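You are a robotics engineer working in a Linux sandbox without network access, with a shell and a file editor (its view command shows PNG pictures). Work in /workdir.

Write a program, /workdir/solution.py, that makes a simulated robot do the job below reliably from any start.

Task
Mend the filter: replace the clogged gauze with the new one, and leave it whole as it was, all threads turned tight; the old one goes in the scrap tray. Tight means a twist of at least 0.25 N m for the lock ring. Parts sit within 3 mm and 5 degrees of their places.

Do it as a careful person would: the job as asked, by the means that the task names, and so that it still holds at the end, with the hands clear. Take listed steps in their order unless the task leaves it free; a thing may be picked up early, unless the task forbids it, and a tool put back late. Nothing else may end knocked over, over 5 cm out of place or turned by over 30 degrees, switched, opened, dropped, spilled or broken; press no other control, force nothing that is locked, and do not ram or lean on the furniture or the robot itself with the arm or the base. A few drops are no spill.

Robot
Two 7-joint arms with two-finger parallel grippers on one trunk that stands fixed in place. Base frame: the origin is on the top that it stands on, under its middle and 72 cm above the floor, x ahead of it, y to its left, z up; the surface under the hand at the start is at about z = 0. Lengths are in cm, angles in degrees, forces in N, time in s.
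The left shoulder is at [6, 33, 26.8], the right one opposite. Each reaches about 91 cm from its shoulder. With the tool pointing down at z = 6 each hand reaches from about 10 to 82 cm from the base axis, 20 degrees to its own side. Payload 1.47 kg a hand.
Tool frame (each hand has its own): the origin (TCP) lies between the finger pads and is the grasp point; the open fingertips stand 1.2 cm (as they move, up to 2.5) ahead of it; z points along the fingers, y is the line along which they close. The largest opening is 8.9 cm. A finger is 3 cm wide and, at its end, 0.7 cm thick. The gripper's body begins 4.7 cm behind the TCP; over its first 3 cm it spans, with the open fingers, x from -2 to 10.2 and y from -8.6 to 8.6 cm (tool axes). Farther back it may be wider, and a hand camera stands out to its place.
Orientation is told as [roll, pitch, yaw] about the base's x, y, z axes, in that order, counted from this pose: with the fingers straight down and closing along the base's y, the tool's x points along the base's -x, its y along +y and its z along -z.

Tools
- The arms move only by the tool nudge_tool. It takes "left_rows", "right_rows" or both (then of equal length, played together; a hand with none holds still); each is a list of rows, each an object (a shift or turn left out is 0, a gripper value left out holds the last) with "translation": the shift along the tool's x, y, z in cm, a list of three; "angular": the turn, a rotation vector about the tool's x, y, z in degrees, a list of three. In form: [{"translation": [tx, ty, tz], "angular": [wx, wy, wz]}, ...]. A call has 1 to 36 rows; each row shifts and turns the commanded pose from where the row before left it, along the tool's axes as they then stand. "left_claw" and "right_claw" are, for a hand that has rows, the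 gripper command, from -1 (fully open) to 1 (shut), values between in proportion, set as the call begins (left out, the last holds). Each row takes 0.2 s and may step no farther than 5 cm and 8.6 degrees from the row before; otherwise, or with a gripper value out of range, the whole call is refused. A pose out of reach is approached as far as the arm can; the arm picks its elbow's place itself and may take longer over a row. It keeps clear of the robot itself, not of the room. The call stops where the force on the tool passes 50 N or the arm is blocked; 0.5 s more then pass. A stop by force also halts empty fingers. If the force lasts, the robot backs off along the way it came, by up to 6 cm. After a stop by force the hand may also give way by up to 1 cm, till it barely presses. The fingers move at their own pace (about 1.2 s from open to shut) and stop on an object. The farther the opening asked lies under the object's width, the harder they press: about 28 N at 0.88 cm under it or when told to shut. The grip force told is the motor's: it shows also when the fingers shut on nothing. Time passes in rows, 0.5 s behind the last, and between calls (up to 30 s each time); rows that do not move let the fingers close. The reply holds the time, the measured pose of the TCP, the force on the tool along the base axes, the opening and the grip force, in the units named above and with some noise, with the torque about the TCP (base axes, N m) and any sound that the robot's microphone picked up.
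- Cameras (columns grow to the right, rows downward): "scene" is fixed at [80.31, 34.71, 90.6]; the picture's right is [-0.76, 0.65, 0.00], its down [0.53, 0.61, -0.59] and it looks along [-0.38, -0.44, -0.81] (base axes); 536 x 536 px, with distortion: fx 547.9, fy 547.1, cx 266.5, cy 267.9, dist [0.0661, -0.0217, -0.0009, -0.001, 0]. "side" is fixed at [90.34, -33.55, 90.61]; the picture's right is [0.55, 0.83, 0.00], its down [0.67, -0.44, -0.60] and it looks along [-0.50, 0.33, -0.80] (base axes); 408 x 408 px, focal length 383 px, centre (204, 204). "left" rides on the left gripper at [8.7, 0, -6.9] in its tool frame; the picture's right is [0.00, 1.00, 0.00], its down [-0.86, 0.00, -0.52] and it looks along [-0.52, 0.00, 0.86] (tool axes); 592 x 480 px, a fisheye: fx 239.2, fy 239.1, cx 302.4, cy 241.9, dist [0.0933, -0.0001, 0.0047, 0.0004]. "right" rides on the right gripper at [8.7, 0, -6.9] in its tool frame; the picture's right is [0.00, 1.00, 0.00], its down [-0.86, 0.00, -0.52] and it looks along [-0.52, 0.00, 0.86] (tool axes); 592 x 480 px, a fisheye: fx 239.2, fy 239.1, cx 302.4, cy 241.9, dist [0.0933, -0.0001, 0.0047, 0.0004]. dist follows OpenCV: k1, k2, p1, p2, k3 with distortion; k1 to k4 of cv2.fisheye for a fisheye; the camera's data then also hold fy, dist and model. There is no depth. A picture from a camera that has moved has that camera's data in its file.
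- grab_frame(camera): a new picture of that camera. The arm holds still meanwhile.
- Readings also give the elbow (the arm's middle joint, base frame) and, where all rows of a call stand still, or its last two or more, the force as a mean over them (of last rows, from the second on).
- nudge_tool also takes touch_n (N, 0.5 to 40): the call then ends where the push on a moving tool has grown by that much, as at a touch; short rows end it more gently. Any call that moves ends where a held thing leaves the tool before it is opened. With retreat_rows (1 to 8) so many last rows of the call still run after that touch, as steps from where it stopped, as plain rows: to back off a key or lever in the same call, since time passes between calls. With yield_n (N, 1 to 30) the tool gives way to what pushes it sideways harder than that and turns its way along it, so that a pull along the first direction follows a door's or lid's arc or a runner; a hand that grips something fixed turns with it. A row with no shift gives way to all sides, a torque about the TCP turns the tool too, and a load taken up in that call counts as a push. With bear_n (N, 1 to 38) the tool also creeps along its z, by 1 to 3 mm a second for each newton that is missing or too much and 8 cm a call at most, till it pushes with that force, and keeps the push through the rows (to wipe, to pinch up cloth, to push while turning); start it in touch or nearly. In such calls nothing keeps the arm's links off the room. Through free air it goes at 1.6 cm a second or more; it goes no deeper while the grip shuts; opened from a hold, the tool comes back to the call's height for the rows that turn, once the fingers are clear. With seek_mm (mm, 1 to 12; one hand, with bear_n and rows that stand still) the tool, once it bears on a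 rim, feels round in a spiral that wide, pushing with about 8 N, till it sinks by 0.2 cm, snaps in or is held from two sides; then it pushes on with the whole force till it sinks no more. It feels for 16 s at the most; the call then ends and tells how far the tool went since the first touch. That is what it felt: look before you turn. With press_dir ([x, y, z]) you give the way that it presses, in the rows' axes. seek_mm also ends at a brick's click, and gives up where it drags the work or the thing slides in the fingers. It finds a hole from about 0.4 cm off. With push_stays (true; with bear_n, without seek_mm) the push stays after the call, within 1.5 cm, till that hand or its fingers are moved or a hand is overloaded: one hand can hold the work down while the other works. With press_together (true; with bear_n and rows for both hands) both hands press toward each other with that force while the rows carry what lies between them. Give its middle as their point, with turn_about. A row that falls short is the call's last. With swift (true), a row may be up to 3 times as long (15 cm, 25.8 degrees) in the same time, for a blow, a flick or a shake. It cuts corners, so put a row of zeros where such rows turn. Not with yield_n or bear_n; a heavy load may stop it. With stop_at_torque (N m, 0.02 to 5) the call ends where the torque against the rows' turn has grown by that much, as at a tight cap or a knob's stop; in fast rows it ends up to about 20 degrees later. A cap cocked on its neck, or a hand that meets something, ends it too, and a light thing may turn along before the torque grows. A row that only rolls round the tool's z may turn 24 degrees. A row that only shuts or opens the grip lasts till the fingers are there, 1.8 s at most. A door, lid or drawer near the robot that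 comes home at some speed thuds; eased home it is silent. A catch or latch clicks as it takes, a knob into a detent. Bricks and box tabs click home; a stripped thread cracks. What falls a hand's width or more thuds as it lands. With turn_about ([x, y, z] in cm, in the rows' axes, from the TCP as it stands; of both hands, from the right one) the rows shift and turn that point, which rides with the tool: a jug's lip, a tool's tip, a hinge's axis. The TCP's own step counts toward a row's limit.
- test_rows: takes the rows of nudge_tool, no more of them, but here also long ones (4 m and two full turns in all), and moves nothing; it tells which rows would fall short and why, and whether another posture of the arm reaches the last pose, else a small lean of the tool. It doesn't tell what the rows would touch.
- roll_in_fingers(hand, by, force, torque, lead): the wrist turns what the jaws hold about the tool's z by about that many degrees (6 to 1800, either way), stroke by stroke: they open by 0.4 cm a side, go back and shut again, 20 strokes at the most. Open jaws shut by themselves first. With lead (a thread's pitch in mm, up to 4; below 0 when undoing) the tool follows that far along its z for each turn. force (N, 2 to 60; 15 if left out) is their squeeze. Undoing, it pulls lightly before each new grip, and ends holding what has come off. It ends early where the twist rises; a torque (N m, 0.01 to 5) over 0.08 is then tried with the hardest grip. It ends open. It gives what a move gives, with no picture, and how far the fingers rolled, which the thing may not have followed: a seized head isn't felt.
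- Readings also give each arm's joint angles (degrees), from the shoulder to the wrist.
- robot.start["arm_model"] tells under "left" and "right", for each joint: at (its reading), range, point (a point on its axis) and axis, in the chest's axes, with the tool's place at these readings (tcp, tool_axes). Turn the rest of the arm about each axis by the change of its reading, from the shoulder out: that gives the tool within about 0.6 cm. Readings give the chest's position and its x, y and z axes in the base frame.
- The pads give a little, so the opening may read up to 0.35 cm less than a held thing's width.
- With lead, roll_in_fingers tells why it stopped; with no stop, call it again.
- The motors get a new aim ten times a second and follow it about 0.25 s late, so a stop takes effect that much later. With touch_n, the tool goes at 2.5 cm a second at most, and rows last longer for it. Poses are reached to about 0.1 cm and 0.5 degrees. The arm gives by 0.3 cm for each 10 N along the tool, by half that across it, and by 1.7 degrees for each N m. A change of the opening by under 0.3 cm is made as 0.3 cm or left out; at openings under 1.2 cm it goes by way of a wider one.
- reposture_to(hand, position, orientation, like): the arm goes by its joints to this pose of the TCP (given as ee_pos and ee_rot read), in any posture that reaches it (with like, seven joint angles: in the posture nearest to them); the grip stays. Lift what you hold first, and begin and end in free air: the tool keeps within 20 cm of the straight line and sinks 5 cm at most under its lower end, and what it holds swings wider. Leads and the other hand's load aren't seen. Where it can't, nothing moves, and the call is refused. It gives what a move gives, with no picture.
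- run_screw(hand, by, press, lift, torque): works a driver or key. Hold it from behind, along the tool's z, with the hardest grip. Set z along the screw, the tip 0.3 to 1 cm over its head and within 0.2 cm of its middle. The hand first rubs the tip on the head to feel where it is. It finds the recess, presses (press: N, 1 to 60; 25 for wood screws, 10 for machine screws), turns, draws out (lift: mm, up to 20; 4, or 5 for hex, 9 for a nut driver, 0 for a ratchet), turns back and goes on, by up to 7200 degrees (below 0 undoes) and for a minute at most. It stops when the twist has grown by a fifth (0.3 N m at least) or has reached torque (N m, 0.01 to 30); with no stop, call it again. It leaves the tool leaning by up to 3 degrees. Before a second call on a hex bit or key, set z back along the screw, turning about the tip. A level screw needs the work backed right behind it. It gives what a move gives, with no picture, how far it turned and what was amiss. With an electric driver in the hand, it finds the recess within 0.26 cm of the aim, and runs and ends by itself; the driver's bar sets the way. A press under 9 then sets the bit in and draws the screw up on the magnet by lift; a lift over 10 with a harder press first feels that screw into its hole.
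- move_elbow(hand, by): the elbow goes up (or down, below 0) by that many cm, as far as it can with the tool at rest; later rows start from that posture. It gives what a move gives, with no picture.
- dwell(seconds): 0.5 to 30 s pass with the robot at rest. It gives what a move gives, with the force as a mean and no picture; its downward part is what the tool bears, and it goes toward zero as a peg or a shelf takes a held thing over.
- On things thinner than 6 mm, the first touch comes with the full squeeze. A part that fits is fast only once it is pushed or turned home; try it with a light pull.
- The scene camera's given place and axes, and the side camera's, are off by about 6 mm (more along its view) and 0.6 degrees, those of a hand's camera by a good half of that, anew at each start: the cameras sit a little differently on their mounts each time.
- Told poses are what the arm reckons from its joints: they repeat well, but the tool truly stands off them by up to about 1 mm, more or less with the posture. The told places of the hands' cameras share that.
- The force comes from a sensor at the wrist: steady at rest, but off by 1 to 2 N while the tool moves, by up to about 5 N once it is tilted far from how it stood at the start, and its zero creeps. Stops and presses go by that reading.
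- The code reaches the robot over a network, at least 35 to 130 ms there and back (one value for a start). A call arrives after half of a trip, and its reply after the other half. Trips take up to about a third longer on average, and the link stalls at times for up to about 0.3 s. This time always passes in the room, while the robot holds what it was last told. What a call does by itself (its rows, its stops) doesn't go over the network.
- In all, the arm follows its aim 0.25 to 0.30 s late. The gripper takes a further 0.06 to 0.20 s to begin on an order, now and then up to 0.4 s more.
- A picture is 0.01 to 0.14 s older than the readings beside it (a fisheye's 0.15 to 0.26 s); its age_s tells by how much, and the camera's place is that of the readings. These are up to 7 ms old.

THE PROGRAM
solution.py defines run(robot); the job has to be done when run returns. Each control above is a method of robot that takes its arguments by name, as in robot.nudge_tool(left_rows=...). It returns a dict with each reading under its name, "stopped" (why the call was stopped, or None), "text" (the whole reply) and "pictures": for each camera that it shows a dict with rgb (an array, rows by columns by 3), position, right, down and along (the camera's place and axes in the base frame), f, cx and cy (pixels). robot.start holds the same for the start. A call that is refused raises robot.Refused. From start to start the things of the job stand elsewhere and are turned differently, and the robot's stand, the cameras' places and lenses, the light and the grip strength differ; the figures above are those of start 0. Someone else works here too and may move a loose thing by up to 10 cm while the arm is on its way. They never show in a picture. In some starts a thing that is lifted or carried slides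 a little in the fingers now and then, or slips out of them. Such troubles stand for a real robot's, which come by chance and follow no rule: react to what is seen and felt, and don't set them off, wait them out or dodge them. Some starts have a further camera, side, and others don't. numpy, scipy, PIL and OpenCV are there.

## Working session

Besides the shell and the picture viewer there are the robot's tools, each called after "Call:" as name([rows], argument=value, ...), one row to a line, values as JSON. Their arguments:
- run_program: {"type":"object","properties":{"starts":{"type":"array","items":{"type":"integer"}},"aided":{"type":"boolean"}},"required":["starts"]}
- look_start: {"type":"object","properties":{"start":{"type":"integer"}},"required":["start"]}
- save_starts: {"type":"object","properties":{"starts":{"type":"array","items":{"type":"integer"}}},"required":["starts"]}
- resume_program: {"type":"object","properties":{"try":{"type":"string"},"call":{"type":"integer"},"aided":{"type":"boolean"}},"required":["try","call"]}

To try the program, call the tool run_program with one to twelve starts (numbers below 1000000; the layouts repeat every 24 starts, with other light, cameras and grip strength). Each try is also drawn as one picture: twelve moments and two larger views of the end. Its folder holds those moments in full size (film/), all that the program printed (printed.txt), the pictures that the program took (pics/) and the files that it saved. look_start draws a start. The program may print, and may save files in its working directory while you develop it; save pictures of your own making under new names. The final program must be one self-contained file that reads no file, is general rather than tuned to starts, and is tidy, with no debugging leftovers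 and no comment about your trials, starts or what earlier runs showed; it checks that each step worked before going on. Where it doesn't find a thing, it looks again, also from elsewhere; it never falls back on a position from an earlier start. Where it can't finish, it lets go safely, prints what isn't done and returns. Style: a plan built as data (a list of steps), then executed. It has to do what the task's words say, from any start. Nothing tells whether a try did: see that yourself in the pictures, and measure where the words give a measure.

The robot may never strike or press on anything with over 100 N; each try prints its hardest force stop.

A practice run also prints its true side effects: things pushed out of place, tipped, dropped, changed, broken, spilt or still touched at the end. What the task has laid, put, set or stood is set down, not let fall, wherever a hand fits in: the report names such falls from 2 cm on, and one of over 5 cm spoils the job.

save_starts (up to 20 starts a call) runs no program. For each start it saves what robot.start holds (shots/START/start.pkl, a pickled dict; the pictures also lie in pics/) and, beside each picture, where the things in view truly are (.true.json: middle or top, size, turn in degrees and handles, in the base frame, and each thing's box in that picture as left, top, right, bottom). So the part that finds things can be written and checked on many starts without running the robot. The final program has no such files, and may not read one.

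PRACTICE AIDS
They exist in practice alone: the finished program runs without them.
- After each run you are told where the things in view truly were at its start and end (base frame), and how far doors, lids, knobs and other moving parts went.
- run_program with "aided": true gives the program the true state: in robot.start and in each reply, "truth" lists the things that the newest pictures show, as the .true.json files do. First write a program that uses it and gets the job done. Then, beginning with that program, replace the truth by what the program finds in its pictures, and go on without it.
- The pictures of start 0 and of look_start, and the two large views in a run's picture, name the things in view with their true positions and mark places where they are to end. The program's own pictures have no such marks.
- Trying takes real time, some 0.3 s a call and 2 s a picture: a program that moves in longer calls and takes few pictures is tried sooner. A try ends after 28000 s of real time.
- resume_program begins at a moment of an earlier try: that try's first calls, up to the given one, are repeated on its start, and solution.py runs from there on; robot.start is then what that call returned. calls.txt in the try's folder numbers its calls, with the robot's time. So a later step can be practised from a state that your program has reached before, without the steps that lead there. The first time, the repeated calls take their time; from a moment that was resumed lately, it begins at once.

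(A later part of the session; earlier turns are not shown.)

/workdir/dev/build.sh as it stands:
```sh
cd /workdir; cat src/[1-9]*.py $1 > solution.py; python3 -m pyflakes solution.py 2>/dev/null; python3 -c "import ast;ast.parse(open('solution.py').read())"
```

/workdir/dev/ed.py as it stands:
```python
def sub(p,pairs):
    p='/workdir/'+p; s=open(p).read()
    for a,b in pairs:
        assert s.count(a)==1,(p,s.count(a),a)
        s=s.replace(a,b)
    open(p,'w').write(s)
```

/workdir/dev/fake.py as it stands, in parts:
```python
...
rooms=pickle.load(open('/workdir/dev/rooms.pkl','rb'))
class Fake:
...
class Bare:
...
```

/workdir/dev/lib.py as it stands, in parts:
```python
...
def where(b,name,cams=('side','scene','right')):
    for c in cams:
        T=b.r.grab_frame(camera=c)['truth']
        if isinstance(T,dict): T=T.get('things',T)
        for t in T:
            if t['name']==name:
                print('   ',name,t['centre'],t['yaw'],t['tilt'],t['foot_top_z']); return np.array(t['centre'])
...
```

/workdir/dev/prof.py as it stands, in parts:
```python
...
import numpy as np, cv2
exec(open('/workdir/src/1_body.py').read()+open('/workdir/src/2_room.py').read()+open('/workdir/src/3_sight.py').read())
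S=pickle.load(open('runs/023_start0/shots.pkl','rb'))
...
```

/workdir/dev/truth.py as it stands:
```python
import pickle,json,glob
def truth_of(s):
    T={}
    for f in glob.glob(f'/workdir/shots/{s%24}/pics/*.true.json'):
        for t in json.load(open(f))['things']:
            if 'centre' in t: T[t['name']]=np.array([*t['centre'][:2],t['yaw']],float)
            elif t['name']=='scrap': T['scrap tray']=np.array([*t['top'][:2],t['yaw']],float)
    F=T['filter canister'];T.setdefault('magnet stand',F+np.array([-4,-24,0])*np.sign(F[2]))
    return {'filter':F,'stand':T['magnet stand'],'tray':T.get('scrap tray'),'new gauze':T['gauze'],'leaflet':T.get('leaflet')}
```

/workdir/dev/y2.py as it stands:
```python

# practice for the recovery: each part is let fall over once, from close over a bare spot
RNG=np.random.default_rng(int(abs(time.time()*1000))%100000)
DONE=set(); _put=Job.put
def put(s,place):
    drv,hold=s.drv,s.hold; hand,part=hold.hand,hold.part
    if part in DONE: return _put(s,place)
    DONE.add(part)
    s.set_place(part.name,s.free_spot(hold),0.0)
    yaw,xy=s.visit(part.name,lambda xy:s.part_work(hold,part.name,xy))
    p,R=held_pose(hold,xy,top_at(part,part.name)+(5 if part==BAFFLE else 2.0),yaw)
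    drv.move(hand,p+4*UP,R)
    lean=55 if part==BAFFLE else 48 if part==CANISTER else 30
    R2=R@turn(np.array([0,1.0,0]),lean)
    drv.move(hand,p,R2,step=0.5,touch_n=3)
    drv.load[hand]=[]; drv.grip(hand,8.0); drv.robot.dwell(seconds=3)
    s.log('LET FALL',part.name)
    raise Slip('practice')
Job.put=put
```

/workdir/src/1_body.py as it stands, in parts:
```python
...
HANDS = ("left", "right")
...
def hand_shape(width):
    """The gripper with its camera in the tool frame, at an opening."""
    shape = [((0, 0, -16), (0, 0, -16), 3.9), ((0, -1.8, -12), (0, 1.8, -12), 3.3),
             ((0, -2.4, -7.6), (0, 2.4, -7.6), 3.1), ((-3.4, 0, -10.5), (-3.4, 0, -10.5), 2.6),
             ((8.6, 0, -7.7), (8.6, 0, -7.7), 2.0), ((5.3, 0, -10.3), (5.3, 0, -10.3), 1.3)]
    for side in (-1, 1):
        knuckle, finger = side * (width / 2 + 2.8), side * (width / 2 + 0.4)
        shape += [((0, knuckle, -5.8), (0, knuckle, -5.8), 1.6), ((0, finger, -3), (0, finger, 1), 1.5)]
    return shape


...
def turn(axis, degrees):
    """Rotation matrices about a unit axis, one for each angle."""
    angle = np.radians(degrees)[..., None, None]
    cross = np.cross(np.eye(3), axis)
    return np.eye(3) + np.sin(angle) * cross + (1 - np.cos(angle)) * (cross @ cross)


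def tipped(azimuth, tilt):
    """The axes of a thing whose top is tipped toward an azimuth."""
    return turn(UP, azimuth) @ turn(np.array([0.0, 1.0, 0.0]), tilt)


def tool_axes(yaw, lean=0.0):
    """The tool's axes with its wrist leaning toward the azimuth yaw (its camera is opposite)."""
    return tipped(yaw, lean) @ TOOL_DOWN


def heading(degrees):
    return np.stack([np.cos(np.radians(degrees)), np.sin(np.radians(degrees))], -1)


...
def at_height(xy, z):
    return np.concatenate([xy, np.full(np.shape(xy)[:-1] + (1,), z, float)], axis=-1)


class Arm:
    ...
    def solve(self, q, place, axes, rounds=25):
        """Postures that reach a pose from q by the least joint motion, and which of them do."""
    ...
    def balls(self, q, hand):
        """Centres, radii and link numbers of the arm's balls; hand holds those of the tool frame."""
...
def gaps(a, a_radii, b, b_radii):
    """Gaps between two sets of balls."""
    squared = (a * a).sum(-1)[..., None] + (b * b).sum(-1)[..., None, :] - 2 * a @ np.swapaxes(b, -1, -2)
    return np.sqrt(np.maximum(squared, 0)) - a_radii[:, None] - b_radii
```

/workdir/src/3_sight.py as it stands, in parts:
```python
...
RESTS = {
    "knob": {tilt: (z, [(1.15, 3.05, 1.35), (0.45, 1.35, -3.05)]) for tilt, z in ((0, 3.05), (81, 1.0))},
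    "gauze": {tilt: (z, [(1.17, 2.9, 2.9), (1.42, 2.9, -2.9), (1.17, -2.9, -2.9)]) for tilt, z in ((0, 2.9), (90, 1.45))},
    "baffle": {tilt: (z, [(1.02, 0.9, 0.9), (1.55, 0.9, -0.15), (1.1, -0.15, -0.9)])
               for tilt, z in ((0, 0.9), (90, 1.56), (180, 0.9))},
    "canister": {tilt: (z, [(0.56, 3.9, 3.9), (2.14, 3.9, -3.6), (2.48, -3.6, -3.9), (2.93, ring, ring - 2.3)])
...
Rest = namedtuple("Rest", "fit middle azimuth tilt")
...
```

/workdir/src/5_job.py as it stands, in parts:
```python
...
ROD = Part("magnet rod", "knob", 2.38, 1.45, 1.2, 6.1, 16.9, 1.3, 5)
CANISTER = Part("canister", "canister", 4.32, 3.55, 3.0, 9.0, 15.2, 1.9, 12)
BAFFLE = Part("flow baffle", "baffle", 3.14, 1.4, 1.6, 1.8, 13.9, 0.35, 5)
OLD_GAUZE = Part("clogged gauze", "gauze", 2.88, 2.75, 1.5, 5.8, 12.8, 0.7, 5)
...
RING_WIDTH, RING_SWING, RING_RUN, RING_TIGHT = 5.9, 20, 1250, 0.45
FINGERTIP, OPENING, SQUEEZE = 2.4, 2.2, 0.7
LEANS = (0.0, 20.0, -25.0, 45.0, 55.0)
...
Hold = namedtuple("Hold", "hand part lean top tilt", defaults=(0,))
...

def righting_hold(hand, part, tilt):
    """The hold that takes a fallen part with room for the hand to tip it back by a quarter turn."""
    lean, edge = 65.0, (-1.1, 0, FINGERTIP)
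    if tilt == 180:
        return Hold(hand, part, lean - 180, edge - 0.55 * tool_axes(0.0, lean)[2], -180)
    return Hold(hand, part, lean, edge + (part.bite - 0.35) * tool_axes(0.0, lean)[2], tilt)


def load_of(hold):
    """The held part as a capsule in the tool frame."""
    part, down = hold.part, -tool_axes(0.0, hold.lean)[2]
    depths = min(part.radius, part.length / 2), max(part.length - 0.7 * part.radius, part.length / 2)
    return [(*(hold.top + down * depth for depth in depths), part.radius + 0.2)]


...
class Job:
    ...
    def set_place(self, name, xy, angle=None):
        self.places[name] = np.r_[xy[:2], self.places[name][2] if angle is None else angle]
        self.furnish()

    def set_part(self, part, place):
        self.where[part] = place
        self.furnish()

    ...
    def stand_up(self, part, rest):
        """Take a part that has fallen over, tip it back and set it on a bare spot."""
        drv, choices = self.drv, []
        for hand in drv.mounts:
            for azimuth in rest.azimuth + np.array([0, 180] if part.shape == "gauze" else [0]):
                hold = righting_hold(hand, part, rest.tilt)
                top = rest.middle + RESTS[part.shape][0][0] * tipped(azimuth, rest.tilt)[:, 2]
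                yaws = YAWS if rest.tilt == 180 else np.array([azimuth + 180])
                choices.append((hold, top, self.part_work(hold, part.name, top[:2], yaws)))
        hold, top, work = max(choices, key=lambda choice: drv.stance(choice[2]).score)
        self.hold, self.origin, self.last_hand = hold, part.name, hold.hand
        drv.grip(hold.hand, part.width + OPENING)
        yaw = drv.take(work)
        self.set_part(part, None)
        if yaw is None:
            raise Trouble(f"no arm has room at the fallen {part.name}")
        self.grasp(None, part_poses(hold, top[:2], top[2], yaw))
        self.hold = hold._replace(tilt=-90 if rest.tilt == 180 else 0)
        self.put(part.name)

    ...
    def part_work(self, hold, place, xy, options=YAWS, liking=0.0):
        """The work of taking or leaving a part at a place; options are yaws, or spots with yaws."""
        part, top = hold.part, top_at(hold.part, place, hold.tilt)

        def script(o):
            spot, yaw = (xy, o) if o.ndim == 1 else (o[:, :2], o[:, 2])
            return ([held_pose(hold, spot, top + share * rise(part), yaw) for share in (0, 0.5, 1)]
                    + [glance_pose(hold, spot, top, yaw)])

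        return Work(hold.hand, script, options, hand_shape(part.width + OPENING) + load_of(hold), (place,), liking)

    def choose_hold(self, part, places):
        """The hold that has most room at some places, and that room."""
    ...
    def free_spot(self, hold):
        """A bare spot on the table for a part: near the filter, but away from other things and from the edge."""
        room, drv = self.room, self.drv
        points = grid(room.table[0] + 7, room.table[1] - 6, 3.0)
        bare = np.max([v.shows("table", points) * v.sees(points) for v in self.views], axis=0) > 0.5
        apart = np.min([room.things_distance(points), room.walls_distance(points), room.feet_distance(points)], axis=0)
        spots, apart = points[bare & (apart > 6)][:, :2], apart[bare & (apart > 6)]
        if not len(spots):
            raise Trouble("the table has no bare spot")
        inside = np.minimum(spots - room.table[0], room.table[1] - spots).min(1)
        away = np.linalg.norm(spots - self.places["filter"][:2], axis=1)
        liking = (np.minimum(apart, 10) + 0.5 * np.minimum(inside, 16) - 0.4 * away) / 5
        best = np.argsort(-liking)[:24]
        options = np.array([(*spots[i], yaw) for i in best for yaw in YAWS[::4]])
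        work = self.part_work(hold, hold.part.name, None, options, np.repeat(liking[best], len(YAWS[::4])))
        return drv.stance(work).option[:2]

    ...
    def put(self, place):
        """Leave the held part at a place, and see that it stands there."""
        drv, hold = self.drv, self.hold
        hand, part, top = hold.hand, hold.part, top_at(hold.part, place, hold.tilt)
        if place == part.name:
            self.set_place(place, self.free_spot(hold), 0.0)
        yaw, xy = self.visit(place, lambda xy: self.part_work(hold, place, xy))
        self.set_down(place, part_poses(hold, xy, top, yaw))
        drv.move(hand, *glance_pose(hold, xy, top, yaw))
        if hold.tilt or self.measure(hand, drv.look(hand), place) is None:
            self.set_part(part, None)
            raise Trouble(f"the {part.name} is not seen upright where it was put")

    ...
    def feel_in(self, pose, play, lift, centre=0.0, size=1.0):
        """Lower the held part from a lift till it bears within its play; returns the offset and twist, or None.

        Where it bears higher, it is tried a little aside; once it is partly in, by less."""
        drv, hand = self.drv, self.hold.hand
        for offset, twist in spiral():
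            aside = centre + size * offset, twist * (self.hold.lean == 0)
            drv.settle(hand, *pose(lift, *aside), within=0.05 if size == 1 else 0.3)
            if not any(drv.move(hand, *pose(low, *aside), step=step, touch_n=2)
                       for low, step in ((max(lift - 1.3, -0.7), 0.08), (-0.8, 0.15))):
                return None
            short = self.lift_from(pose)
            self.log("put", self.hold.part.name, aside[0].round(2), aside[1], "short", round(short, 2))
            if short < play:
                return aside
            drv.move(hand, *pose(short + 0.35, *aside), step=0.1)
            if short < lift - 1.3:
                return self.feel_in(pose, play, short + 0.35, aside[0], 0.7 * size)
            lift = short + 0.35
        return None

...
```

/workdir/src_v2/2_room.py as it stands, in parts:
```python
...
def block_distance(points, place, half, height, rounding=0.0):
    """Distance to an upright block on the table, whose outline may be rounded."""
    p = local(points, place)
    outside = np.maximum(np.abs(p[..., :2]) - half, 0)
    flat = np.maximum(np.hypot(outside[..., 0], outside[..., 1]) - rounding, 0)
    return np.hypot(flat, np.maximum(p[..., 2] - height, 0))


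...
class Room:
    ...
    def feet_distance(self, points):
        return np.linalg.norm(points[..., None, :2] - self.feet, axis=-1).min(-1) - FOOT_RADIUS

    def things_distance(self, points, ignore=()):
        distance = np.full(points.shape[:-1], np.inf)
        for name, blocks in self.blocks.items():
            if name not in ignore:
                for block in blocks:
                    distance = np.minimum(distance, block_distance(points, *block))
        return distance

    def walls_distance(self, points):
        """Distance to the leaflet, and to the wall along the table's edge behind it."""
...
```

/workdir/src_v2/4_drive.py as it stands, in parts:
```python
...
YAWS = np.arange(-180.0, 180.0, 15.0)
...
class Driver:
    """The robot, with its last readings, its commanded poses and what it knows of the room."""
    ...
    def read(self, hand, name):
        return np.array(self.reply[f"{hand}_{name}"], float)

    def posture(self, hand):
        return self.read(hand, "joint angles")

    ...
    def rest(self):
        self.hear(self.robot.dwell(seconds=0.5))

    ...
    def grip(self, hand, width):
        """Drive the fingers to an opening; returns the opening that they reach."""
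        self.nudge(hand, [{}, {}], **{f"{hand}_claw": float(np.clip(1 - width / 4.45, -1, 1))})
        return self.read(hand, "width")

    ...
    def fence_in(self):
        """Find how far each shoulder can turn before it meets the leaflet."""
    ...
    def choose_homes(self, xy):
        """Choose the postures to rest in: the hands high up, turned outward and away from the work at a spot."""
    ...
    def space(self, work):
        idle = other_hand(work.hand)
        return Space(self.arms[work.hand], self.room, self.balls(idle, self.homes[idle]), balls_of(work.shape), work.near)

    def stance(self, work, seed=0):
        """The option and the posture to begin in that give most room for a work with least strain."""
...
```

```bash
cd /workdir && sed -n 268,312p src/5_job.py; cat dev/fake.py; cat runs/049_start2/printed.txt; cat runs/049_start7/printed.txt
```

```text
                if np.linalg.norm(found - expected) < 1.5:
                    return option, found
            self.drv.varied = True
        raise Trouble(f"the {place} is not seen as it should be")

    def doubt(self, place):
        """Take it that a loose thing is not at its place, or that a spot of the table is not bare."""
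        if place == "filter":
            return
        xy, parts = self.places[place][:2], [part for part, at in self.where.items() if at == place]
        if place in FIXTURES:
            self.doubted[place].append(xy)
            return self.find_again(place)
        if parts:
            self.set_part(parts[0], None)
        else:
            self.strays.append(self.places[place])
            self.furnish()
        raise Trouble(f"the spot for the {place} is not as it was thought to be")

    def find_lost(self, part, goal):
        """Find a part that has left the fingers or its spot: where it came from, at its goal, or on the table."""
        drv, hand = self.drv, self.hold.hand
        place, axes = drv.pose(hand)
        self.places.setdefault(part.name, place * (1, 1, 0))
        drv.move(hand, place + np.clip(26 - place[2], 0, 9) * UP, axes, step=1.0)
        drv.grip(hand, part.width + OPENING)
        for name in [name for name in FIXTURES if name in (self.origin, goal)]:
            self.set_part(part, name)
            work = self.part_work(self.choose_hold(part, [name])[0], name, self.places[name][:2])
            if drv.take(work) is not None and self.measure(work.hand, drv.look(work.hand), name) is not None:
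                return
            self.set_part(part, None)
        self.find_again(part.name)
        xy = self.places[part.name][:2]
        views = list(islice(chain(*(self.circle(h, part.name, 7.0) for h in drv.mounts)), 3))
        rest = max((fit_rest(views, part.shape, xy, tilt) for tilt in RESTS[part.shape] if views),
                   key=lambda rest: rest.fit, default=None)
        self.log("rest", part.name, xy, rest)
        if rest is None or rest.fit < 0.15:
            self.doubted[part.name].append(xy)
            raise Trouble(f"the {part.name} is not found")
        self.set_place(part.name, rest.middle)
        self.set_part(part, part.name)
        if rest.tilt:
# kinematic stand-in for the robot: tests the planning on the layouts, with the true places
import sys,time,pickle
src=''.join(open('/workdir/src/'+f).read() for f in sorted(__import__('os').listdir('/workdir/src')) if f.endswith('.py'))
exec(src); exec(open('/workdir/dev/truth.py').read())
np.set_printoptions(precision=1,suppress=True,linewidth=200)
rooms=pickle.load(open('/workdir/dev/rooms.pkl','rb'))
class Fake:
    class Refused(Exception): pass
    def __init__(s,n):
        s.start=pickle.load(open(f'/workdir/shots/{n}/start.pkl','rb')); s.A={h:Arm(s.start,h) for h in HANDS}
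        s.q={h:np.array(s.start[h+'_joint angles'],float) for h in HANDS}; s.w={h:8.9 for h in HANDS}; s.n=0; s.swings=0; s.tz=0; s.ring=0
    def reply(s,stopped=None):
        s.n+=1; r={'stopped':stopped}
        for h in HANDS:
            p,R=s.A[h].pose(s.q[h])
            r.update({h+'_ee_pos':p[0],h+'_ee_rot':Rotation.from_matrix(R[0]@TOOL_DOWN).as_euler('xyz',degrees=True),h+'_joint angles':s.q[h],h+'_width':s.w[h],h+'_finger_force':20.0,h+'_contact_force':np.zeros(3),h+'_torque':np.array([0,0,s.tz])})
        return r
    def dwell(s,seconds): s.tz+=0.03; return s.reply()
    def reposture_to(s,hand,position,orientation,like): s.q[hand]=np.array(like); s.swings+=1; return s.reply()
    def nudge_tool(s,**kw):
        h='left' if 'left_rows' in kw else 'right'; A=s.A[h]; p,R=[x[0] for x in A.pose(s.q[h])]
        if h+'_claw' in kw:
            w=(1-kw[h+'_claw'])*4.45
            s.w[h]=next((x for x,d in ((2.38,.7),(4.32,.7),(3.14,.7),(2.88,.7),(5.9,1)) if abs(w+d-x)<1e-3),w)
        for row in kw[h+'_rows']:
            p=p+R@np.array(row.get('translation',[0,0,0]),float); R=R@Rotation.from_rotvec(row.get('angular',[0,0,0]),degrees=True).as_matrix()
            q,ok=A.solve(s.q[h],p,R); s.q[h]=q[0]
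            if not ok[0]: print('   !! unreachable',h,p,q[0]); return s.reply('blocked')
        if kw.get('touch_n')==2: return s.reply('touch')
        if 'stop_at_torque' in kw:
            s.ring+=abs(sum(r['angular'][2] for r in kw[h+'_rows']))
            if s.ring>1090: return s.reply('torque')
        return s.reply()
class Bare:
    def shows(s,c,p): return np.ones(p.shape[:2])
    def sees(s,p): return np.ones(p.shape[:2],bool)
def test(n,verbose=False,move=None):
    T=truth_of(n); out=[]; F=Fake(n)
    def survey(s):
        s.room.table,s.room.leaflet=rooms[n]; s.views=[Bare()]
        if T['leaflet'] is not None: s.room.leaflet=T['leaflet']
        s.drv.fence_in(); s.drv.choose_homes(T['filter'][:2])
        if verbose: print(s.drv.homes,[a.fence for a in s.drv.arms.values()])
        for k in ('filter','tray','stand','new gauze'):
            p=T[k] if T[k] is not None else print('no',k)
            s.set_place(k,p,p[2])
        s.drv.mounts={h:np.zeros(6) for h in HANDS}; s.axis={h:T['filter'][:2] for h in HANDS}
        if move: move(s)
    Job.measure=lambda s,h,v,p:s.places[p][:2]
    Job.press_home=lambda s,p:0.0
    Driver.look=lambda s,c:None
    Driver.view=lambda s,c,p:None
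    Job.log=lambda s,*w: (print(*w) if verbose else None, out.append('|') if w[0]=='STEP' else None)
    def take(s,work):
        o=_take(s,work)
        if o is None: return None
        sl=s.slack_ahead(work,o); st=s.arms[work.hand].strain(s.posture(work.hand)[None])[0]
        if verbose: print('   took',work.hand,work.near,o,'%.1f'%sl,s.posture(work.hand).round())
        out.append('%s%.1f'%(work.hand[0],sl)+('*'*int(st/80))); return o
    Driver.take=take
    def pick(s,hold):
        if hold.lean: out.append('L%d'%hold.lean)
        _pick(s,hold)
    Job.pick=pick
    Job.feel_in=lambda s,pose,*a:(s.drv.move(s.hold.hand,*pose(0)),(np.zeros(2),0.0))[1]
    PLAN[0]=PLAN[0]._replace(action=survey); PLAN[1]=PLAN[1]._replace(action=lambda s:None)
    t0=time.time(); run(F); print(n,' '.join(out),'swings',F.swings,'%.0fs'%(time.time()-t0),flush=True)
_take=Driver.take; _pick=Job.pick
if __name__=='__main__':
    for n in sys.argv[1:]: test(int(n),len(sys.argv)==2)
Trouble with the step 'put the magnet rod in its stand': practice.
Trouble with the step 'set the canister and ring aside': practice.
SLID inhand canister lean 65.0 off [-0.07  0.01 -0.05] tilt 3 width 4.24 force 17.0 call 338
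Trouble with the step 'set the flow baffle aside': practice.
Trouble with the step 'put the clogged gauze in the scrap tray': practice.
Trouble with the step 'put the clogged gauze in the scrap tray': no arm has room at the fallen clogged gauze.
Trouble with the step 'put the clogged gauze in the scrap tray': no arm has room at the fallen clogged gauze.
Trouble with the step 'put the clogged gauze in the scrap tray': no arm has room at the fallen clogged gauze.
Trouble with the step 'put the clogged gauze in the scrap tray': no arm has room at the fallen clogged gauze.
Trouble with the step 'put the clogged gauze in the scrap tray': no arm has room at the fallen clogged gauze.
Trouble with the step 'put the clogged gauze in the scrap tray': no arm has room at the fallen clogged gauze.
Not done: put the clogged gauze in the scrap tray; fit the new gauze; fit the flow baffle; fit the canister and ring; run the lock ring on; tighten the lock ring; fit the magnet rod; take the hands away.
calls 617 t 1028 cpu 81
Trouble with the step 'put the magnet rod in its stand': practice.
Trouble with the step 'set the canister and ring aside': practice.
Trouble with the step 'set the canister and ring aside': the canister is not found.
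Trouble with the step 'set the canister and ring aside': the canister is not found.
Trouble with the step 'set the canister and ring aside': no arm has room at the fallen canister.
Traceback (most recent call last):
  File "solution.py", line 1647, in run
    try: _run(spy)
         ~~~~^^^^^
  File "solution.py", line 1533, in run
    step.action(job, *step.arguments)
    ~~~~~~~~~~~^^^^^^^^^^^^^^^^^^^^^^
  File "solution.py", line 1248, in carry
    self.find_lost(part, goal)
    ~~~~~~~~~~~~~~^^^^^^^^^^^^
  File "solution.py", line 1162, in find_lost
    self.find_again(part.name, place[:2])
    ~~~~~~~~~~~~~~~^^^^^^^^^^^^^^^^^^^^^^
  File "solution.py", line 1052, in find_again
    self.search(name, views, xy - 20, xy + 20, lost)
    ~~~~~~~~~~~^^^^^^^^^^^^^^^^^^^^^^^^^^^^^^^^^^^^^
  File "solution.py", line 1042, in search
    place = find_thing(views, self.room, name, low, high, self.doubted[name], lost)
  File "solution.py", line 551, in find_thing
    scores = np.array([match(views, room, points, step, slices, angle) for angle in angles])
                       ~~~~~^^^^^^^^^^^^^^^^^^^^^^^^^^^^^^^^^^^^^^^^^^
  File "solution.py", line 531, in match
    seen = (view.sees(level) & ~room.hides(view.eye, level)).astype(np.float32)
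            ~~~~~~~~~^^^^^^^
  File "solution.py", line 440, in sees
    depth = cv2.remap(self.depth, (self.pixels(points) - 1.5) / 4, None, cv2.INTER_NEAREST)
cv2.error: OpenCV(4.12.0) /io/opencv/modules/imgproc/src/imgwarp.cpp:1703: error: (-215:Assertion failed) !_map1.empty() in function 'remap'

calls 382 t 608 cpu 45
```

```bash
cd /workdir && cat > /tmp/e.py <<'EOF'
exec(open('dev/ed.py').read())
sub('src/5_job.py',[
('''def righting_hold(hand, part, tilt):
    """The hold that takes a fallen part with room for the hand to tip it back by a quarter turn."""
    lean, edge = 65.0, (-1.1, 0, FINGERTIP)
    if tilt == 180:
        return Hold(hand, part, lean - 180, edge - 0.55 * tool_axes(0.0, lean)[2], -180)
    return Hold(hand, part, lean, edge + (part.bite - 0.35) * tool_axes(0.0, lean)[2], tilt)
''','''def fallen_holds(hand, part, tilt):
    """Holds on a fallen part, each with the tilt at which it can be set down: a quarter turn less, or the same."""
    if tilt == 180:
        return [(Hold(hand, part, -115.0, (-1.1, 0, FINGERTIP) - 0.55 * tool_axes(0.0, 65.0)[2], -180), -90)]
    holds = []
    for lean in (65.0, 78.0, 90.0, 110.0, -90.0, -70.0):
        signed = tilt if lean > 0 else -tilt
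        axis, up = tool_axes(0.0, lean)[2], tool_axes(0.0, lean - signed)[2]
        top = (0, 0, FINGERTIP) + (1.05 - 1.5 * abs(up[0])) * up + min(part.bite - 1.35, 1.4) * axis
        holds.append((Hold(hand, part, lean, top, signed), 0 if 0 < lean < 90 else signed))
    return holds
'''),
('''        """Take a part that has fallen over, tip it back and set it on a bare spot."""
        drv, choices = self.drv, []
        for hand in drv.mounts:
            for azimuth in rest.azimuth + np.array([0, 180] if part.shape == "gauze" else [0]):
                hold = righting_hold(hand, part, rest.tilt)
                top = rest.middle + RESTS[part.shape][0][0] * tipped(azimuth, rest.tilt)[:, 2]
                yaws = YAWS if rest.tilt == 180 else np.array([azimuth + 180])
                choices.append((hold, top, self.part_work(hold, part.name, top[:2], yaws)))
        hold, top, work = max(choices, key=lambda choice: drv.stance(choice[2]).score)
''','''        """Set a part that has fallen over on a bare spot: tipped back if there is room for that, else as it lies."""
        drv, choices = self.drv, []
        for hold, tilt in chain(*(fallen_holds(hand, part, rest.tilt) for hand in drv.mounts)):
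            there = self.free_spot(hold._replace(tilt=tilt)).slack
            for azimuth in rest.azimuth + np.array([0, 180] if part.shape == "gauze" else [0]):
                top = rest.middle + RESTS[part.shape][0][0] * tipped(azimuth, rest.tilt)[:, 2]
                yaws = YAWS if rest.tilt == 180 else np.array([azimuth + 180 * (hold.tilt > 0)])
                work = self.part_work(hold, part.name, top[:2], yaws)
                slack = min(drv.stance(work).slack, there)
                choices.append(((slack > -0.5 and tilt == 0, slack), hold, tilt, top, work))
        worth, hold, tilt, top, work = max(choices, key=lambda choice: choice[0])
        self.log("stand up", worth, hold.hand, hold.lean, tilt)
'''),
('''hold._replace(tilt=-90 if rest.tilt == 180 else 0)''','''hold._replace(tilt=tilt)'''),
('''        """A bare spot on the table for a part: near the filter, but away from other things and from the edge."""''',
 '''        """The stance for leaving a part on a bare spot: near the filter, but away from other things and the edge."""'''),
('''        return drv.stance(work).option[:2]''','''        return drv.stance(work)'''),
('''self.set_place(place, self.free_spot(hold), 0.0)''','''self.set_place(place, self.free_spot(hold).option, 0.0)'''),
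('''(-0.8, 0.15))):''','''(-1.5, 0.15))):'''),
])
for f in ('dev/y1.py','dev/y2.py'): sub(f,[('s.free_spot(hold),','s.free_spot(hold).option,')])
EOF
python3 /tmp/e.py && cat > dev/r2.py <<'EOF'
import sys
args=sys.argv[1:]; sys.argv=['x']
exec(open('/workdir/dev/fake.py').read().split("if __name__")[0])
rng=np.random.default_rng(1)
class Done(Exception): pass
def study(n):
    T=truth_of(n); F=Fake(n); Driver.view=lambda s,c,p:None; s=Job(F)
    s.room.table,s.room.leaflet=rooms[n]; s.views=[Bare()]
    if T['leaflet'] is not None: s.room.leaflet=T['leaflet']
    s.drv.fence_in(); s.drv.choose_homes(T['filter'][:2])
    for k in ('filter','tray','stand','new gauze'): s.set_place(k,T[k],T[k][2])
    s.drv.mounts={h:np.zeros(6) for h in HANDS}
    s.set_part(ROD,'stand')
    for p in (CANISTER,BAFFLE):
        h=s.choose_hold(p,['filter'])[0]; s.set_place(p.name,s.free_spot(h).option,0.0); s.set_part(p,p.name)
    s.set_part(OLD_GAUZE,None); out=[]
    def log(*w): out.append('%s:%d/%.1f(%.0f)'%(part.shape[0],w[3],w[1][1],d)); raise Done
    s.log=log; t0=time.time()
    for part,tilt in ((OLD_GAUZE,90),(OLD_GAUZE,90),(ROD,81),(CANISTER,98),(BAFFLE,90),(BAFFLE,180)):
        was=s.where[part]; old=s.places.get(part.name); s.set_part(part,None)
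        while 1:
            a=s.places[rng.choice(['stand','tray','new gauze','canister'])][:2]; u=rng.random()
            xy=a*u+(1-u)*s.places['filter'][:2]+rng.normal(0,6,2); az=rng.uniform(0,360)
            P=at_height(xy+np.linspace(-.4,.4,3)[:,None]*part.length*heading(az),1.0); r=part.radius
            d=s.room.things_distance(P).min()
            if d>r and s.room.walls_distance(P).min()>r and s.room.feet_distance(P).min()>r and (xy>s.room.table[0]+2).all() and (xy<s.room.table[1]-2).all(): break
        s.set_place(part.name,xy,0.0); s.set_part(part,part.name)
        try: s.stand_up(part,Rest(1,at_height(xy,RESTS[part.shape][tilt][0]),az,tilt))
        except Done: pass
        if old is not None: s.places[part.name]=old
        s.set_part(part,was)
    print(n,*out,'%.0fs'%(time.time()-t0),flush=True)
for n in args: study(int(n))
EOF
export OMP_NUM_THREADS=1; (python3 dev/r2.py 0 1 3 4 7 11 > /tmp/a.txt &  python3 dev/r2.py 12 14 15 17 20 21 > /tmp/b.txt; wait); cat /tmp/a.txt /tmp/b.txt
```

```text
0 g:65/-1.6(2) g:65/2.5(15) k:78/-0.4(1) c:110/-0.8(4) b:65/0.9(5) b:-115/0.8(4) 17s
1 g:65/0.2(2) g:90/-0.8(4) k:78/-0.3(2) c:-70/-1.3(3) b:65/-2.8(2) b:-115/0.8(5) 19s
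3 g:65/-2.4(5) g:65/-0.3(2) k:-70/-1.9(2) c:110/-2.2(3) b:110/-1.7(3) b:-115/-0.4(4) 21s
4 g:65/-1.4(2) g:65/3.7(7) k:65/-0.5(4) c:110/-3.5(4) b:65/0.9(7) b:-115/-1.3(3) 19s
7 g:-70/-1.1(6) g:65/3.6(9) k:78/-0.4(7) c:-90/-0.3(3) b:65/-2.2(2) b:-115/0.8(4) 20s
11 g:65/1.2(5) g:78/-0.3(2) k:110/-1.3(2) c:65/3.1(12) b:65/-0.1(6) b:-115/0.8(3) 21s
12 g:65/-1.6(2) g:65/3.1(15) k:65/2.3(4) c:65/0.1(4) b:110/-0.1(5) b:-115/0.8(6) 19s
14 g:110/-0.7(2) g:78/0.5(6) k:78/1.6(7) c:78/-0.4(3) b:-70/-1.1(6) b:-115/0.8(10) 18s
15 g:78/0.1(2) g:-70/-1.0(2) k:110/-3.0(3) c:78/2.7(7) b:-90/1.9(5) b:-115/-0.6(5) 21s
17 g:90/-0.7(5) g:65/1.6(8) k:110/-6.0(2) c:110/-0.8(3) b:110/0.4(5) b:-115/0.8(5) 20s
20 g:65/-0.1(2) g:65/-0.6(2) k:65/-2.2(1) c:65/-0.0(7) b:65/1.0(8) b:-115/-1.4(7) 19s
21 g:78/0.1(3) g:65/2.1(4) k:65/0.7(4) c:110/-1.3(4) b:65/-0.1(8) b:-115/-0.1(3) 20s
```

```bash
cd /workdir && grep -n "OPENING" src/*.py && cat > /tmp/e.py <<'EOF'
exec(open('dev/ed.py').read())
sub('src/1_body.py',[
('''        shape += [((0, knuckle, -5.8), (0, knuckle, -5.8), 1.6), ((0, finger, -3), (0, finger, 1), 1.5)]
''','''        shape += [((0, knuckle, -5.8), (0, knuckle, -5.8), 1.6), ((0, finger, -3), (0, finger, -1.2), 1.5)]
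        shape += [((x, finger, 0.6), (x, finger, 1.6), 0.8) for x in (-0.8, 0.8)]
''')])
sub('src/5_job.py',[
('''def load_of(hold):''','''def opening(hold):
    """How far the fingers open round a part; less for a fallen one, which may lie close to something."""
    return hold.part.width + (1.2 if hold.tilt else 2.2)


def load_of(hold):'''),
('FINGERTIP, OPENING, SQUEEZE = 2.4, 2.2, 0.7','FINGERTIP, SQUEEZE = 2.4, 0.7'),
('''        drv.grip(hand, part.width + OPENING)
        for name in''','''        drv.grip(hand, opening(self.hold))
        for name in'''),
('drv.grip(hold.hand, part.width + OPENING)','drv.grip(hold.hand, opening(hold))'),
('hand_shape(part.width + OPENING)','hand_shape(opening(hold))'),
('''        drv.grip(hand, part.width + OPENING)
        yaw, xy''','''        drv.grip(hand, opening(hold))
        yaw, xy'''),
])
s=open('src/5_job.py').read().replace('part.width + OPENING','opening(self.hold)'); open('src/5_job.py','w').write(s)
EOF
python3 /tmp/e.py; export OMP_NUM_THREADS=1; (python3 dev/r2.py 0 1 3 4 7 11 > /tmp/a.txt &  python3 dev/r2.py 12 14 15 17 20 21 > /tmp/b.txt; wait); cat /tmp/a.txt /tmp/b.txt
```

```text
src/5_job.py:21:FINGERTIP, OPENING, SQUEEZE = 2.4, 2.2, 0.7
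src/5_job.py:299:        drv.grip(hand, part.width + OPENING)
src/5_job.py:334:        drv.grip(hold.hand, part.width + OPENING)
src/5_job.py:354:        return Work(hold.hand, script, options, hand_shape(part.width + OPENING) + load_of(hold), (place,), liking)
src/5_job.py:419:        drv.grip(hand, part.width + OPENING)
src/5_job.py:449:            drv.release(hand, part.width + OPENING)
src/5_job.py:486:        drv.release(hand, part.width + OPENING)
src/5_job.py:528:        drv.grip(hand, part.width + OPENING)
0 g:65/-1.3(2) g:65/2.5(15) k:78/-0.4(1) c:65/-0.4(4) b:65/1.0(5) b:-115/0.8(4) 20s
1 g:65/0.2(2) g:90/-0.1(4) k:78/-0.3(2) c:-90/-1.4(3) b:65/-2.8(2) b:-115/0.8(5) 22s
3 g:65/-2.1(5) g:65/-0.3(2) k:-70/-1.9(2) c:110/-2.2(3) b:110/-0.9(3) b:-115/0.3(4) 23s
4 g:65/-0.9(2) g:65/3.7(7) k:65/-0.5(4) c:110/-3.5(4) b:65/0.9(7) b:-115/-0.5(3) 21s
7 g:-70/-0.8(6) g:65/3.7(9) k:78/0.1(7) c:78/-0.5(3) b:65/-1.6(2) b:-115/0.8(4) 21s
11 g:65/1.2(5) g:78/-0.3(2) k:110/-0.9(2) c:65/3.1(12) b:65/-0.0(6) b:-115/0.8(3) 23s
12 g:65/-1.3(2) g:65/3.1(15) k:65/2.3(4) c:65/0.1(4) b:110/0.0(5) b:-115/0.8(6) 22s
14 g:110/-0.4(2) g:78/0.7(6) k:78/1.6(7) c:78/-0.4(3) b:-70/-1.0(6) b:-115/0.8(10) 21s
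15 g:78/0.1(2) g:-70/-0.8(2) k:110/-2.6(3) c:78/2.7(7) b:-90/2.0(5) b:-115/-0.1(5) 23s
17 g:90/-0.4(5) g:65/1.6(8) k:110/-5.6(2) c:110/-0.7(3) b:110/1.2(5) b:-115/0.8(5) 20s
20 g:65/2.7(7) g:65/-0.8(2) k:65/-2.2(1) c:65/0.5(7) b:65/1.0(8) b:-115/-1.3(7) 21s
21 g:78/0.1(3) g:65/2.1(4) k:65/0.7(4) c:110/-1.1(4) b:65/-0.1(8) b:-115/0.6(3) 21s
```

```bash
cd /workdir && python3 - <<'EOF'
s=open('dev/r2.py').read()
s=s.replace("    def log(*w): out.append('%s:%d/%.1f(%.0f)'%(part.shape[0],w[3],w[1][1],d)); raise Done","""    def log(*w):
        if w[1][1]<-0.7:
            fr=sys._getframe(1).f_locals; work=fr['work']; st=s.drv.stance(work); sp=s.drv.space(work); q=st.posture[None]; worst=(9,)
            for k,(p,R) in enumerate(work.script(np.array([st.option]))[::-1]):
                q,ok=sp.arm.solve(q,p,R); c,r,l=sp.arm.balls(q,sp.hand); c=c[0]; v=sp.slack(q)[0]
                if v<worst[0]:
                    names={nm:np.min([block_distance(c,*b)-r for b in bl],axis=0)-0.7 for nm,bl in s.room.blocks.items() if nm!=part.name and bl}
                    names['wall']=s.room.walls_distance(c)-r-2; names['mast']=gaps(c,r,sp.MAST[:,:3],sp.MAST[:,3]).min(1)-0.6; names['other']=gaps(c,r,sp.other[:,:3],sp.other[:,3]).min(1)-2.6
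                    nm=min(names,key=lambda x:names[x][l>1].min()); i=np.argmin(np.where(l>1,names[nm],99))
                    worst=(round(v,1),k,nm,round(names[nm][i],1),l[i],sp.hand[i-len(r)] if l[i]==7 else None)
            print(n,part.name,w[3],'%.1f'%w[1][1],xy,worst)
        raise Done""")
open('/tmp/r3.py','w').write(s)
EOF
export OMP_NUM_THREADS=1; (python3 /tmp/r3.py 0 1 3 4 7 11 > /tmp/a.txt &  python3 /tmp/r3.py 12 14 15 17 20 21 > /tmp/b.txt; wait); cat /tmp/a.txt /tmp/b.txt | grep '\[' | sed 's/np.float64//g; s/np.int64//g; s/array//'
```

```text
0 clogged gauze 65.0 -1.3 [ 41.3 -37.5] ((-1.3), 3, 'stand', (-1.3), (7), ([-0.8, -2.4,  1.6,  0.8]))
1 canister -90.0 -1.4 [11.1  1.2] ((-1.4), 2, 'mast', (-1.4), (7), ([5.6, 0. , 1.6, 3.2]))
1 flow baffle 65.0 -2.8 [ 12.7 -27.1] ((-2.8), 0, 'filter', (2.2), (7), ([ 0.8, -2.6,  1.6,  0.8]))
3 clogged gauze 65.0 -2.1 [ 13.9 -30.2] ((-2.1), 0, 'filter', (5.1), (7), ([ 0.8, -2.4,  1.6,  0.8]))
3 magnet rod -70.0 -1.9 [ 19.8 -29.3] ((-1.9), 3, 'filter', (-1.9), (7), ([ 0. , -2.2, -3. ,  1.5]))
3 canister 110.0 -2.2 [ 10. -20.] ((-2.2), 1, 'other', (-2.2), (7), ([ 8.6,  0. , -7.7,  2. ]))
3 flow baffle 110.0 -0.9 [15.5  1.1] ((-0.9), 3, 'tray', (-0.9), (7), ([0.8, 2.6, 1.6, 0.8]))
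4 clogged gauze 65.0 -0.9 [14.5 14.6] ((-0.9), 3, 'filter', (-0.9), (7), ([ 0.8, -2.4,  1.6,  0.8]))
4 canister 110.0 -3.5 [10.2 18.7] ((-3.5), 1, 'filter', (6.2), (7), ([-0.8,  3.2,  1.6,  0.8]))
7 clogged gauze -70.0 -0.8 [ 2.1 23. ] ((-0.8), 1, 'other', (-0.8), (7), ([ 0. , -4.8, -5.8,  1.6]))
7 flow baffle 65.0 -1.6 [17.9 -1.5] ((-1.6), 3, 'filter', (-1.6), (7), ([ 0. ,  2.6, -1.2,  1.5]))
11 magnet rod 110.0 -0.9 [32.8 -0.3] ((-0.9), 3, 'filter', (-0.9), (7), ([-0.8,  2.2,  1.6,  0.8]))
12 clogged gauze 65.0 -1.3 [16.3 -2.5] ((-1.3), 3, 'stand', (-1.3), (7), ([-0.8, -2.4,  1.6,  0.8]))
14 flow baffle -70.0 -1.0 [10.1 -0.8] ((-1.0), 2, 'mast', (-1.0), (7), ([0.8, 2.6, 0.6, 0.8]))
15 clogged gauze -70.0 -0.8 [ 24.4 -14.2] ((-0.8), 2, 'canister', (-0.8), (7), ([ 0.8, -2.4,  1.6,  0.8]))
15 magnet rod 110.0 -2.6 [ -1.5 -38.9] ((-2.6), 3, 'tray', (-0.6), (7), ([0.8, 2.2, 1.6, 0.8]))
17 magnet rod 110.0 -5.6 [12.7 28.9] ((-5.6), 1, 'other', (-5.6), (7), ([ 0. , -4.6, -5.8,  1.6]))
20 clogged gauze 65.0 -0.8 [15.3 -1.3] ((-0.8), 3, 'filter', (-0.8), (7), ([-0.8, -2.4,  1.6,  0.8]))
20 magnet rod 65.0 -2.2 [  8.6 -10.4] ((-2.2), 3, 'canister', (-2.2), (7), ([ 0. , -2.2, -3. ,  1.5]))
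20 flow baffle -115.0 -1.3 [-0.7 23.8] ((-1.3), 3, 'wall', (-1.3), (7), ([  0. ,  -1.8, -12. ,   3.3]))
21 canister 110.0 -1.1 [ -4.8 -12.2] ((-1.1), 2, 'mast', (-1.1), (7), ([ 8.6,  0. , -7.7,  2. ]))
```

```bash
cd /workdir && cat dev/aid.py dev/y2.py > /tmp/x.py; sh dev/build.sh /tmp/x.py
```

```text
(no output)
```

Call:
run_program(starts=[2,7,11], aided=true)

```text
start 2: the program ran to its end; ended at 1399 s after 805 calls; force stops 0; side effects: none; picture: runs/050_start2/film.png
truly, at the start (base frame, cm): gauze middle [39.8, -47.0, 2.9], turned -76.0 degrees; filter canister middle [41.0, -15.0, 11.3], turned 90.0 degrees; magnet rod middle [41.0, -15.0, 13.9], turned 90.0 degrees; lock ring middle [41.0, -15.0, 7.3], turned 90.0 degrees; scrap top [42.7, 12.5, 0.4], turned 117.0 degrees; magnet stand middle [37.0, -39.0, 1.5], turned 90.0 degrees; leaflet middle [20.9, 0.8, 13.3], turned 95.0 degrees; scrap tray middle [42.7, 12.5, 1.3], turned 117.0 degrees
truly, at the end (base frame, cm): 
Trouble with the step 'put the magnet rod in its stand': practice.
Trouble with the step 'put the magnet rod in its stand': the spot for the magnet rod is not as it was thought to be.
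SLID inhand magnet rod lean 78.0 off [-0.   -0.04 -0.01] tilt 82 width 2.31 force 16.6 call 144
SLID inhand magnet rod lean 78.0 off [ 0.02 -0.02  0.26] tilt 75 width 2.37 force 16.7 call 149
SLID inhand magnet rod lean 78.0 off [0.01 0.02 0.22] tilt 3 width 2.37 force 16.6 call 153
Trouble with the step 'put the magnet rod in its stand': the left arm has no room at the stand.
Trouble with the step 'set the canister and ring aside': practice.
SLID inhand canister lean 65.0 off [ 0.02  0.01 -0.04] tilt 4 width 4.29 force 21.7 call 353
Trouble with the step 'set the flow baffle aside': practice.
Trouble with the step 'put the clogged gauze in the scrap tray': practice.
Trouble with the step 'put the clogged gauze in the scrap tray': the part has slipped from the right hand.
Trouble with the step 'fit the new gauze': the part has slipped from the right hand.
Trouble with the step 'fit the new gauze': no arm has room at the fallen new gauze.
Trouble with the step 'fit the new gauze': no arm has room at the fallen new gauze.
Trouble with the step 'fit the new gauze': the new gauze is not found.
Trouble with the step 'fit the new gauze': the new gauze is not found.
Trouble with the step 'fit the new gauze': the new gauze is not found.
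Trouble with the step 'fit the new gauze': the new gauze is not found.
Not done: fit the new gauze; fit the flow baffle; fit the canister and ring; run the lock ring on; tighten the lock ring; fit the magnet rod; take the hands away.
calls 805 t 1399 cpu 173

start 7: the program ran to its end; ended at 2012 s after 1185 calls; force stops 0; side effects: none; picture: runs/050_start7/film.png
truly, at the start (base frame, cm): gauze middle [13.3, -3.6, 2.9], turned -60.0 degrees; filter canister middle [16.0, 10.0, 11.3], turned 90.0 degrees; magnet rod middle [16.0, 10.0, 13.9], turned 90.0 degrees; lock ring middle [16.0, 10.0, 7.3], turned 90.0 degrees; scrap top [21.5, 33.7, 0.4], turned 104.0 degrees; scrap tray middle [21.5, 33.7, 1.3], turned 104.0 degrees
truly, at the end (base frame, cm): 
Trouble with the step 'put the magnet rod in its stand': practice.
Trouble with the step 'put the magnet rod in its stand': the part has slipped from the left hand.
Trouble with the step 'set the canister and ring aside': practice.
SLID inhand canister lean 110.0 off [ 0.   -0.02  0.06] tilt 99 width 4.29 force 18.1 call 363
Trouble with the step 'set the canister and ring aside': the canister is not seen upright where it was put.
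Trouble with the step 'set the canister and ring aside': the part has slipped from the right hand.
Trouble with the step 'set the flow baffle aside': practice.
Trouble with the step 'set the flow baffle aside': the flow baffle is not found.
SLID inhand flow baffle lean -115.0 off [0.22 0.01 0.38] tilt 90 width 3.14 force 18.1 call 593
Trouble with the step 'set the flow baffle aside': the flow baffle is not seen upright where it was put.
Trouble with the step 'put the clogged gauze in the scrap tray': practice.
SLID inhand clogged gauze lean 78.0 off [ 0.08 -0.03 -0.11] tilt 180 width 2.88 force 18.0 call 759
SLID inhand clogged gauze lean 20.0 off [0.09 0.04 0.08] tilt 180 width 2.88 force 16.3 call 809
Trouble with the step 'fit the new gauze': practice.
MOVED gauze [13.3, -3.6, 2.9] [0.6, -17.1, 1.5] call 851
SLID inhand new gauze lean 65.0 off [-0.05 -0.02  0.1 ] tilt 180 width 2.85 force 17.8 call 891
MOVED gauze [0.6, -17.1, 1.5] [-9.1, -14.1, 2.9] call 906
SLID inhand new gauze lean 0.0 off [0.13 0.03 0.01] tilt 180 width 2.88 force 16.7 call 929
The filter is mended.
calls 1185 t 2012 cpu 270

start 11: the program ran to its end; ended at 906 s after 527 calls; force stops 0; side effects: none; picture: runs/050_start11/film.png
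truly, at the start (base frame, cm): gauze middle [37.0, -37.7, 2.9], turned 18.0 degrees; filter canister middle [41.0, -5.0, 11.3], turned 90.0 degrees; magnet rod middle [41.0, -5.0, 13.9], turned 90.0 degrees; lock ring middle [41.0, -5.0, 7.3], turned 90.0 degrees; scrap top [47.5, 28.9, 0.4], turned 92.0 degrees; magnet stand middle [37.0, -29.0, 1.5], turned 90.0 degrees; leaflet middle [23.8, 26.8, 13.3], turned 94.0 degrees; scrap tray middle [47.5, 28.9, 1.3], turned 92.0 degrees
truly, at the end (base frame, cm): gauze middle [37.0, -37.7, 2.9], turned 18.0 degrees; filter canister middle [18.9, -14.0, 3.9], turned -6.0 degrees; magnet rod middle [37.0, -29.1, 3.6], turned 154.0 degrees; lock ring middle [18.9, -14.0, 1.2], turned 5.0 degrees; clogged gauze middle [41.1, -5.0, 9.9], turned 90.0 degrees; scrap top [47.5, 28.9, 0.4], turned 92.0 degrees
Trouble with the step 'put the magnet rod in its stand': practice.
Trouble with the step 'set the canister and ring aside': practice.
Trouble with the step 'set the flow baffle aside': practice.
Trouble with the step 'set the flow baffle aside': the flow baffle is not found.
Trouble with the step 'set the flow baffle aside': the flow baffle is not found.
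Trouble with the step 'set the flow baffle aside': the flow baffle is not found.
Trouble with the step 'set the flow baffle aside': the flow baffle is not found.
Trouble with the step 'set the flow baffle aside': the flow baffle is not found.
Trouble with the step 'set the flow baffle aside': the flow baffle is not found.
Not done: set the flow baffle aside; put the clogged gauze in the scrap tray; fit the new gauze; fit the flow baffle; fit the canister and ring; run the lock ring on; tighten the lock ring; fit the magnet rod; take the hands away.
calls 527 t 906 cpu 122
```

```bash
cd /workdir && grep -v "measure\|took\|stroke\|twist" runs/050_start2/log.txt | cut -c1-220 | tail -75
```

```text
#547 t967 STEP put the clogged gauze in the scrap tray
   rest gauze tilt 0 fit 0.55 [ 54.81 -16.4    2.9 ] 0.0 cpu 0 []
   rest gauze tilt 90 fit 0.11 [ 49.05 -13.06   1.45] 184.0 cpu 6 []
#576 t1009 rest clogged gauze [ 53.91 -16.66] Rest(fit=np.float32(0.5523552), middle=array([ 54.81, -16.4 ,   2.9 ]), azimuth=0.0, tilt=0)
#585 t1030 hold right clogged gauze 0.0 0
#605 t1066 put clogged gauze [0. 0.] 0.0 short 0.02
#611 t1072 STEP fit the new gauze
#616 t1080 hold right new gauze 0.0 0
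#629 t1103 STEP fit the new gauze
   rest gauze tilt 0 fit 0.12 [ 43.84 -34.62   2.9 ] 0.0 cpu 0 []
   rest gauze tilt 90 fit 0.26 [ 44.46 -35.66   1.45] 301.0 cpu 4 []
#658 t1143 rest new gauze [ 43.5 -34.5] Rest(fit=np.float32(0.26215503), middle=array([ 44.46, -35.66,   1.45]), azimuth=301.0, tilt=90)
#658 t1143 stand up (np.False_, np.float64(-1.8621282067729483)) right 110.0 90
   no room right ('new gauze',)
#663 t1165 STEP fit the new gauze
   rest gauze tilt 0 fit 0.15 [ 25.84 -40.36   2.9 ] 0.0 cpu 0 []
   rest gauze tilt 90 fit 0.23 [ 25.32 -39.78   1.45] 122.0 cpu 4 []
#694 t1205 rest new gauze [ 24.46 -43.66] Rest(fit=np.float32(0.23424414), middle=array([ 25.32, -39.78,   1.45]), azimuth=122.0, tilt=90)
#694 t1205 stand up (np.False_, np.float64(-2.4)) right 65.0 0
   no room right ('new gauze',)
#699 t1225 STEP fit the new gauze
   no room left ()
   no room left ()
   no room left ()
   no room left ()
   no room left ()
   no room left ()
   no room left ()
   no room right ()
   no room right ()
   no room right ()
   no room right ()
   no room right ()
   no room right ()
   no room right ()
#719 t1256 rest new gauze [ 13.32 -31.78] None
#719 t1256 STEP fit the new gauze
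   #723 posture off [ -8.  -2.  -0. 117.   0.  64. 108.] [-16.  -0.  16.  -0.   0.   0.  -0.]
   no room left ()
   no room left ()
   no room left ()
   no room left ()
   no room left ()
   no room left ()
   no room left ()
   rest gauze tilt 0 fit 0.05 [  5.38 -38.7    2.9 ] 0.0 cpu 0 []
   rest gauze tilt 90 fit 0.09 [  1.4  -41.92   1.45] 67.0 cpu 4 []
#752 t1312 rest new gauze [  5.32 -43.28] Rest(fit=np.float32(0.08941998), middle=array([  1.4 , -41.92,   1.45]), azimuth=67.0, tilt=90)
#752 t1312 STEP fit the new gauze
   no room left ()
   no room left ()
   no room left ()
   no room left ()
   no room left ()
   no room left ()
   no room left ()
   rest gauze tilt 0 fit 0.02 [  0.52 -43.9    2.9 ] 0.0 cpu 0 []
   rest gauze tilt 90 fit 0.02 [ -1.9  -46.48   1.45] 335.0 cpu 5 []
#783 t1360 rest new gauze [  0.   -48.28] Rest(fit=np.float32(0.02307707), middle=array([ -1.9 , -46.48,   1.45]), azimuth=335.0, tilt=90)
#783 t1360 STEP fit the new gauze
   no room left ()
   no room left ()
   no room left ()
   no room left ()
   no room left ()
   no room left ()
   no room left ()
   no room right ()
   no room right ()
   no room right ()
   no room right ()
   no room right ()
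   no room right ()
   no room right ()
#805 t1399 rest new gauze [ 12.   -28.78] None
```

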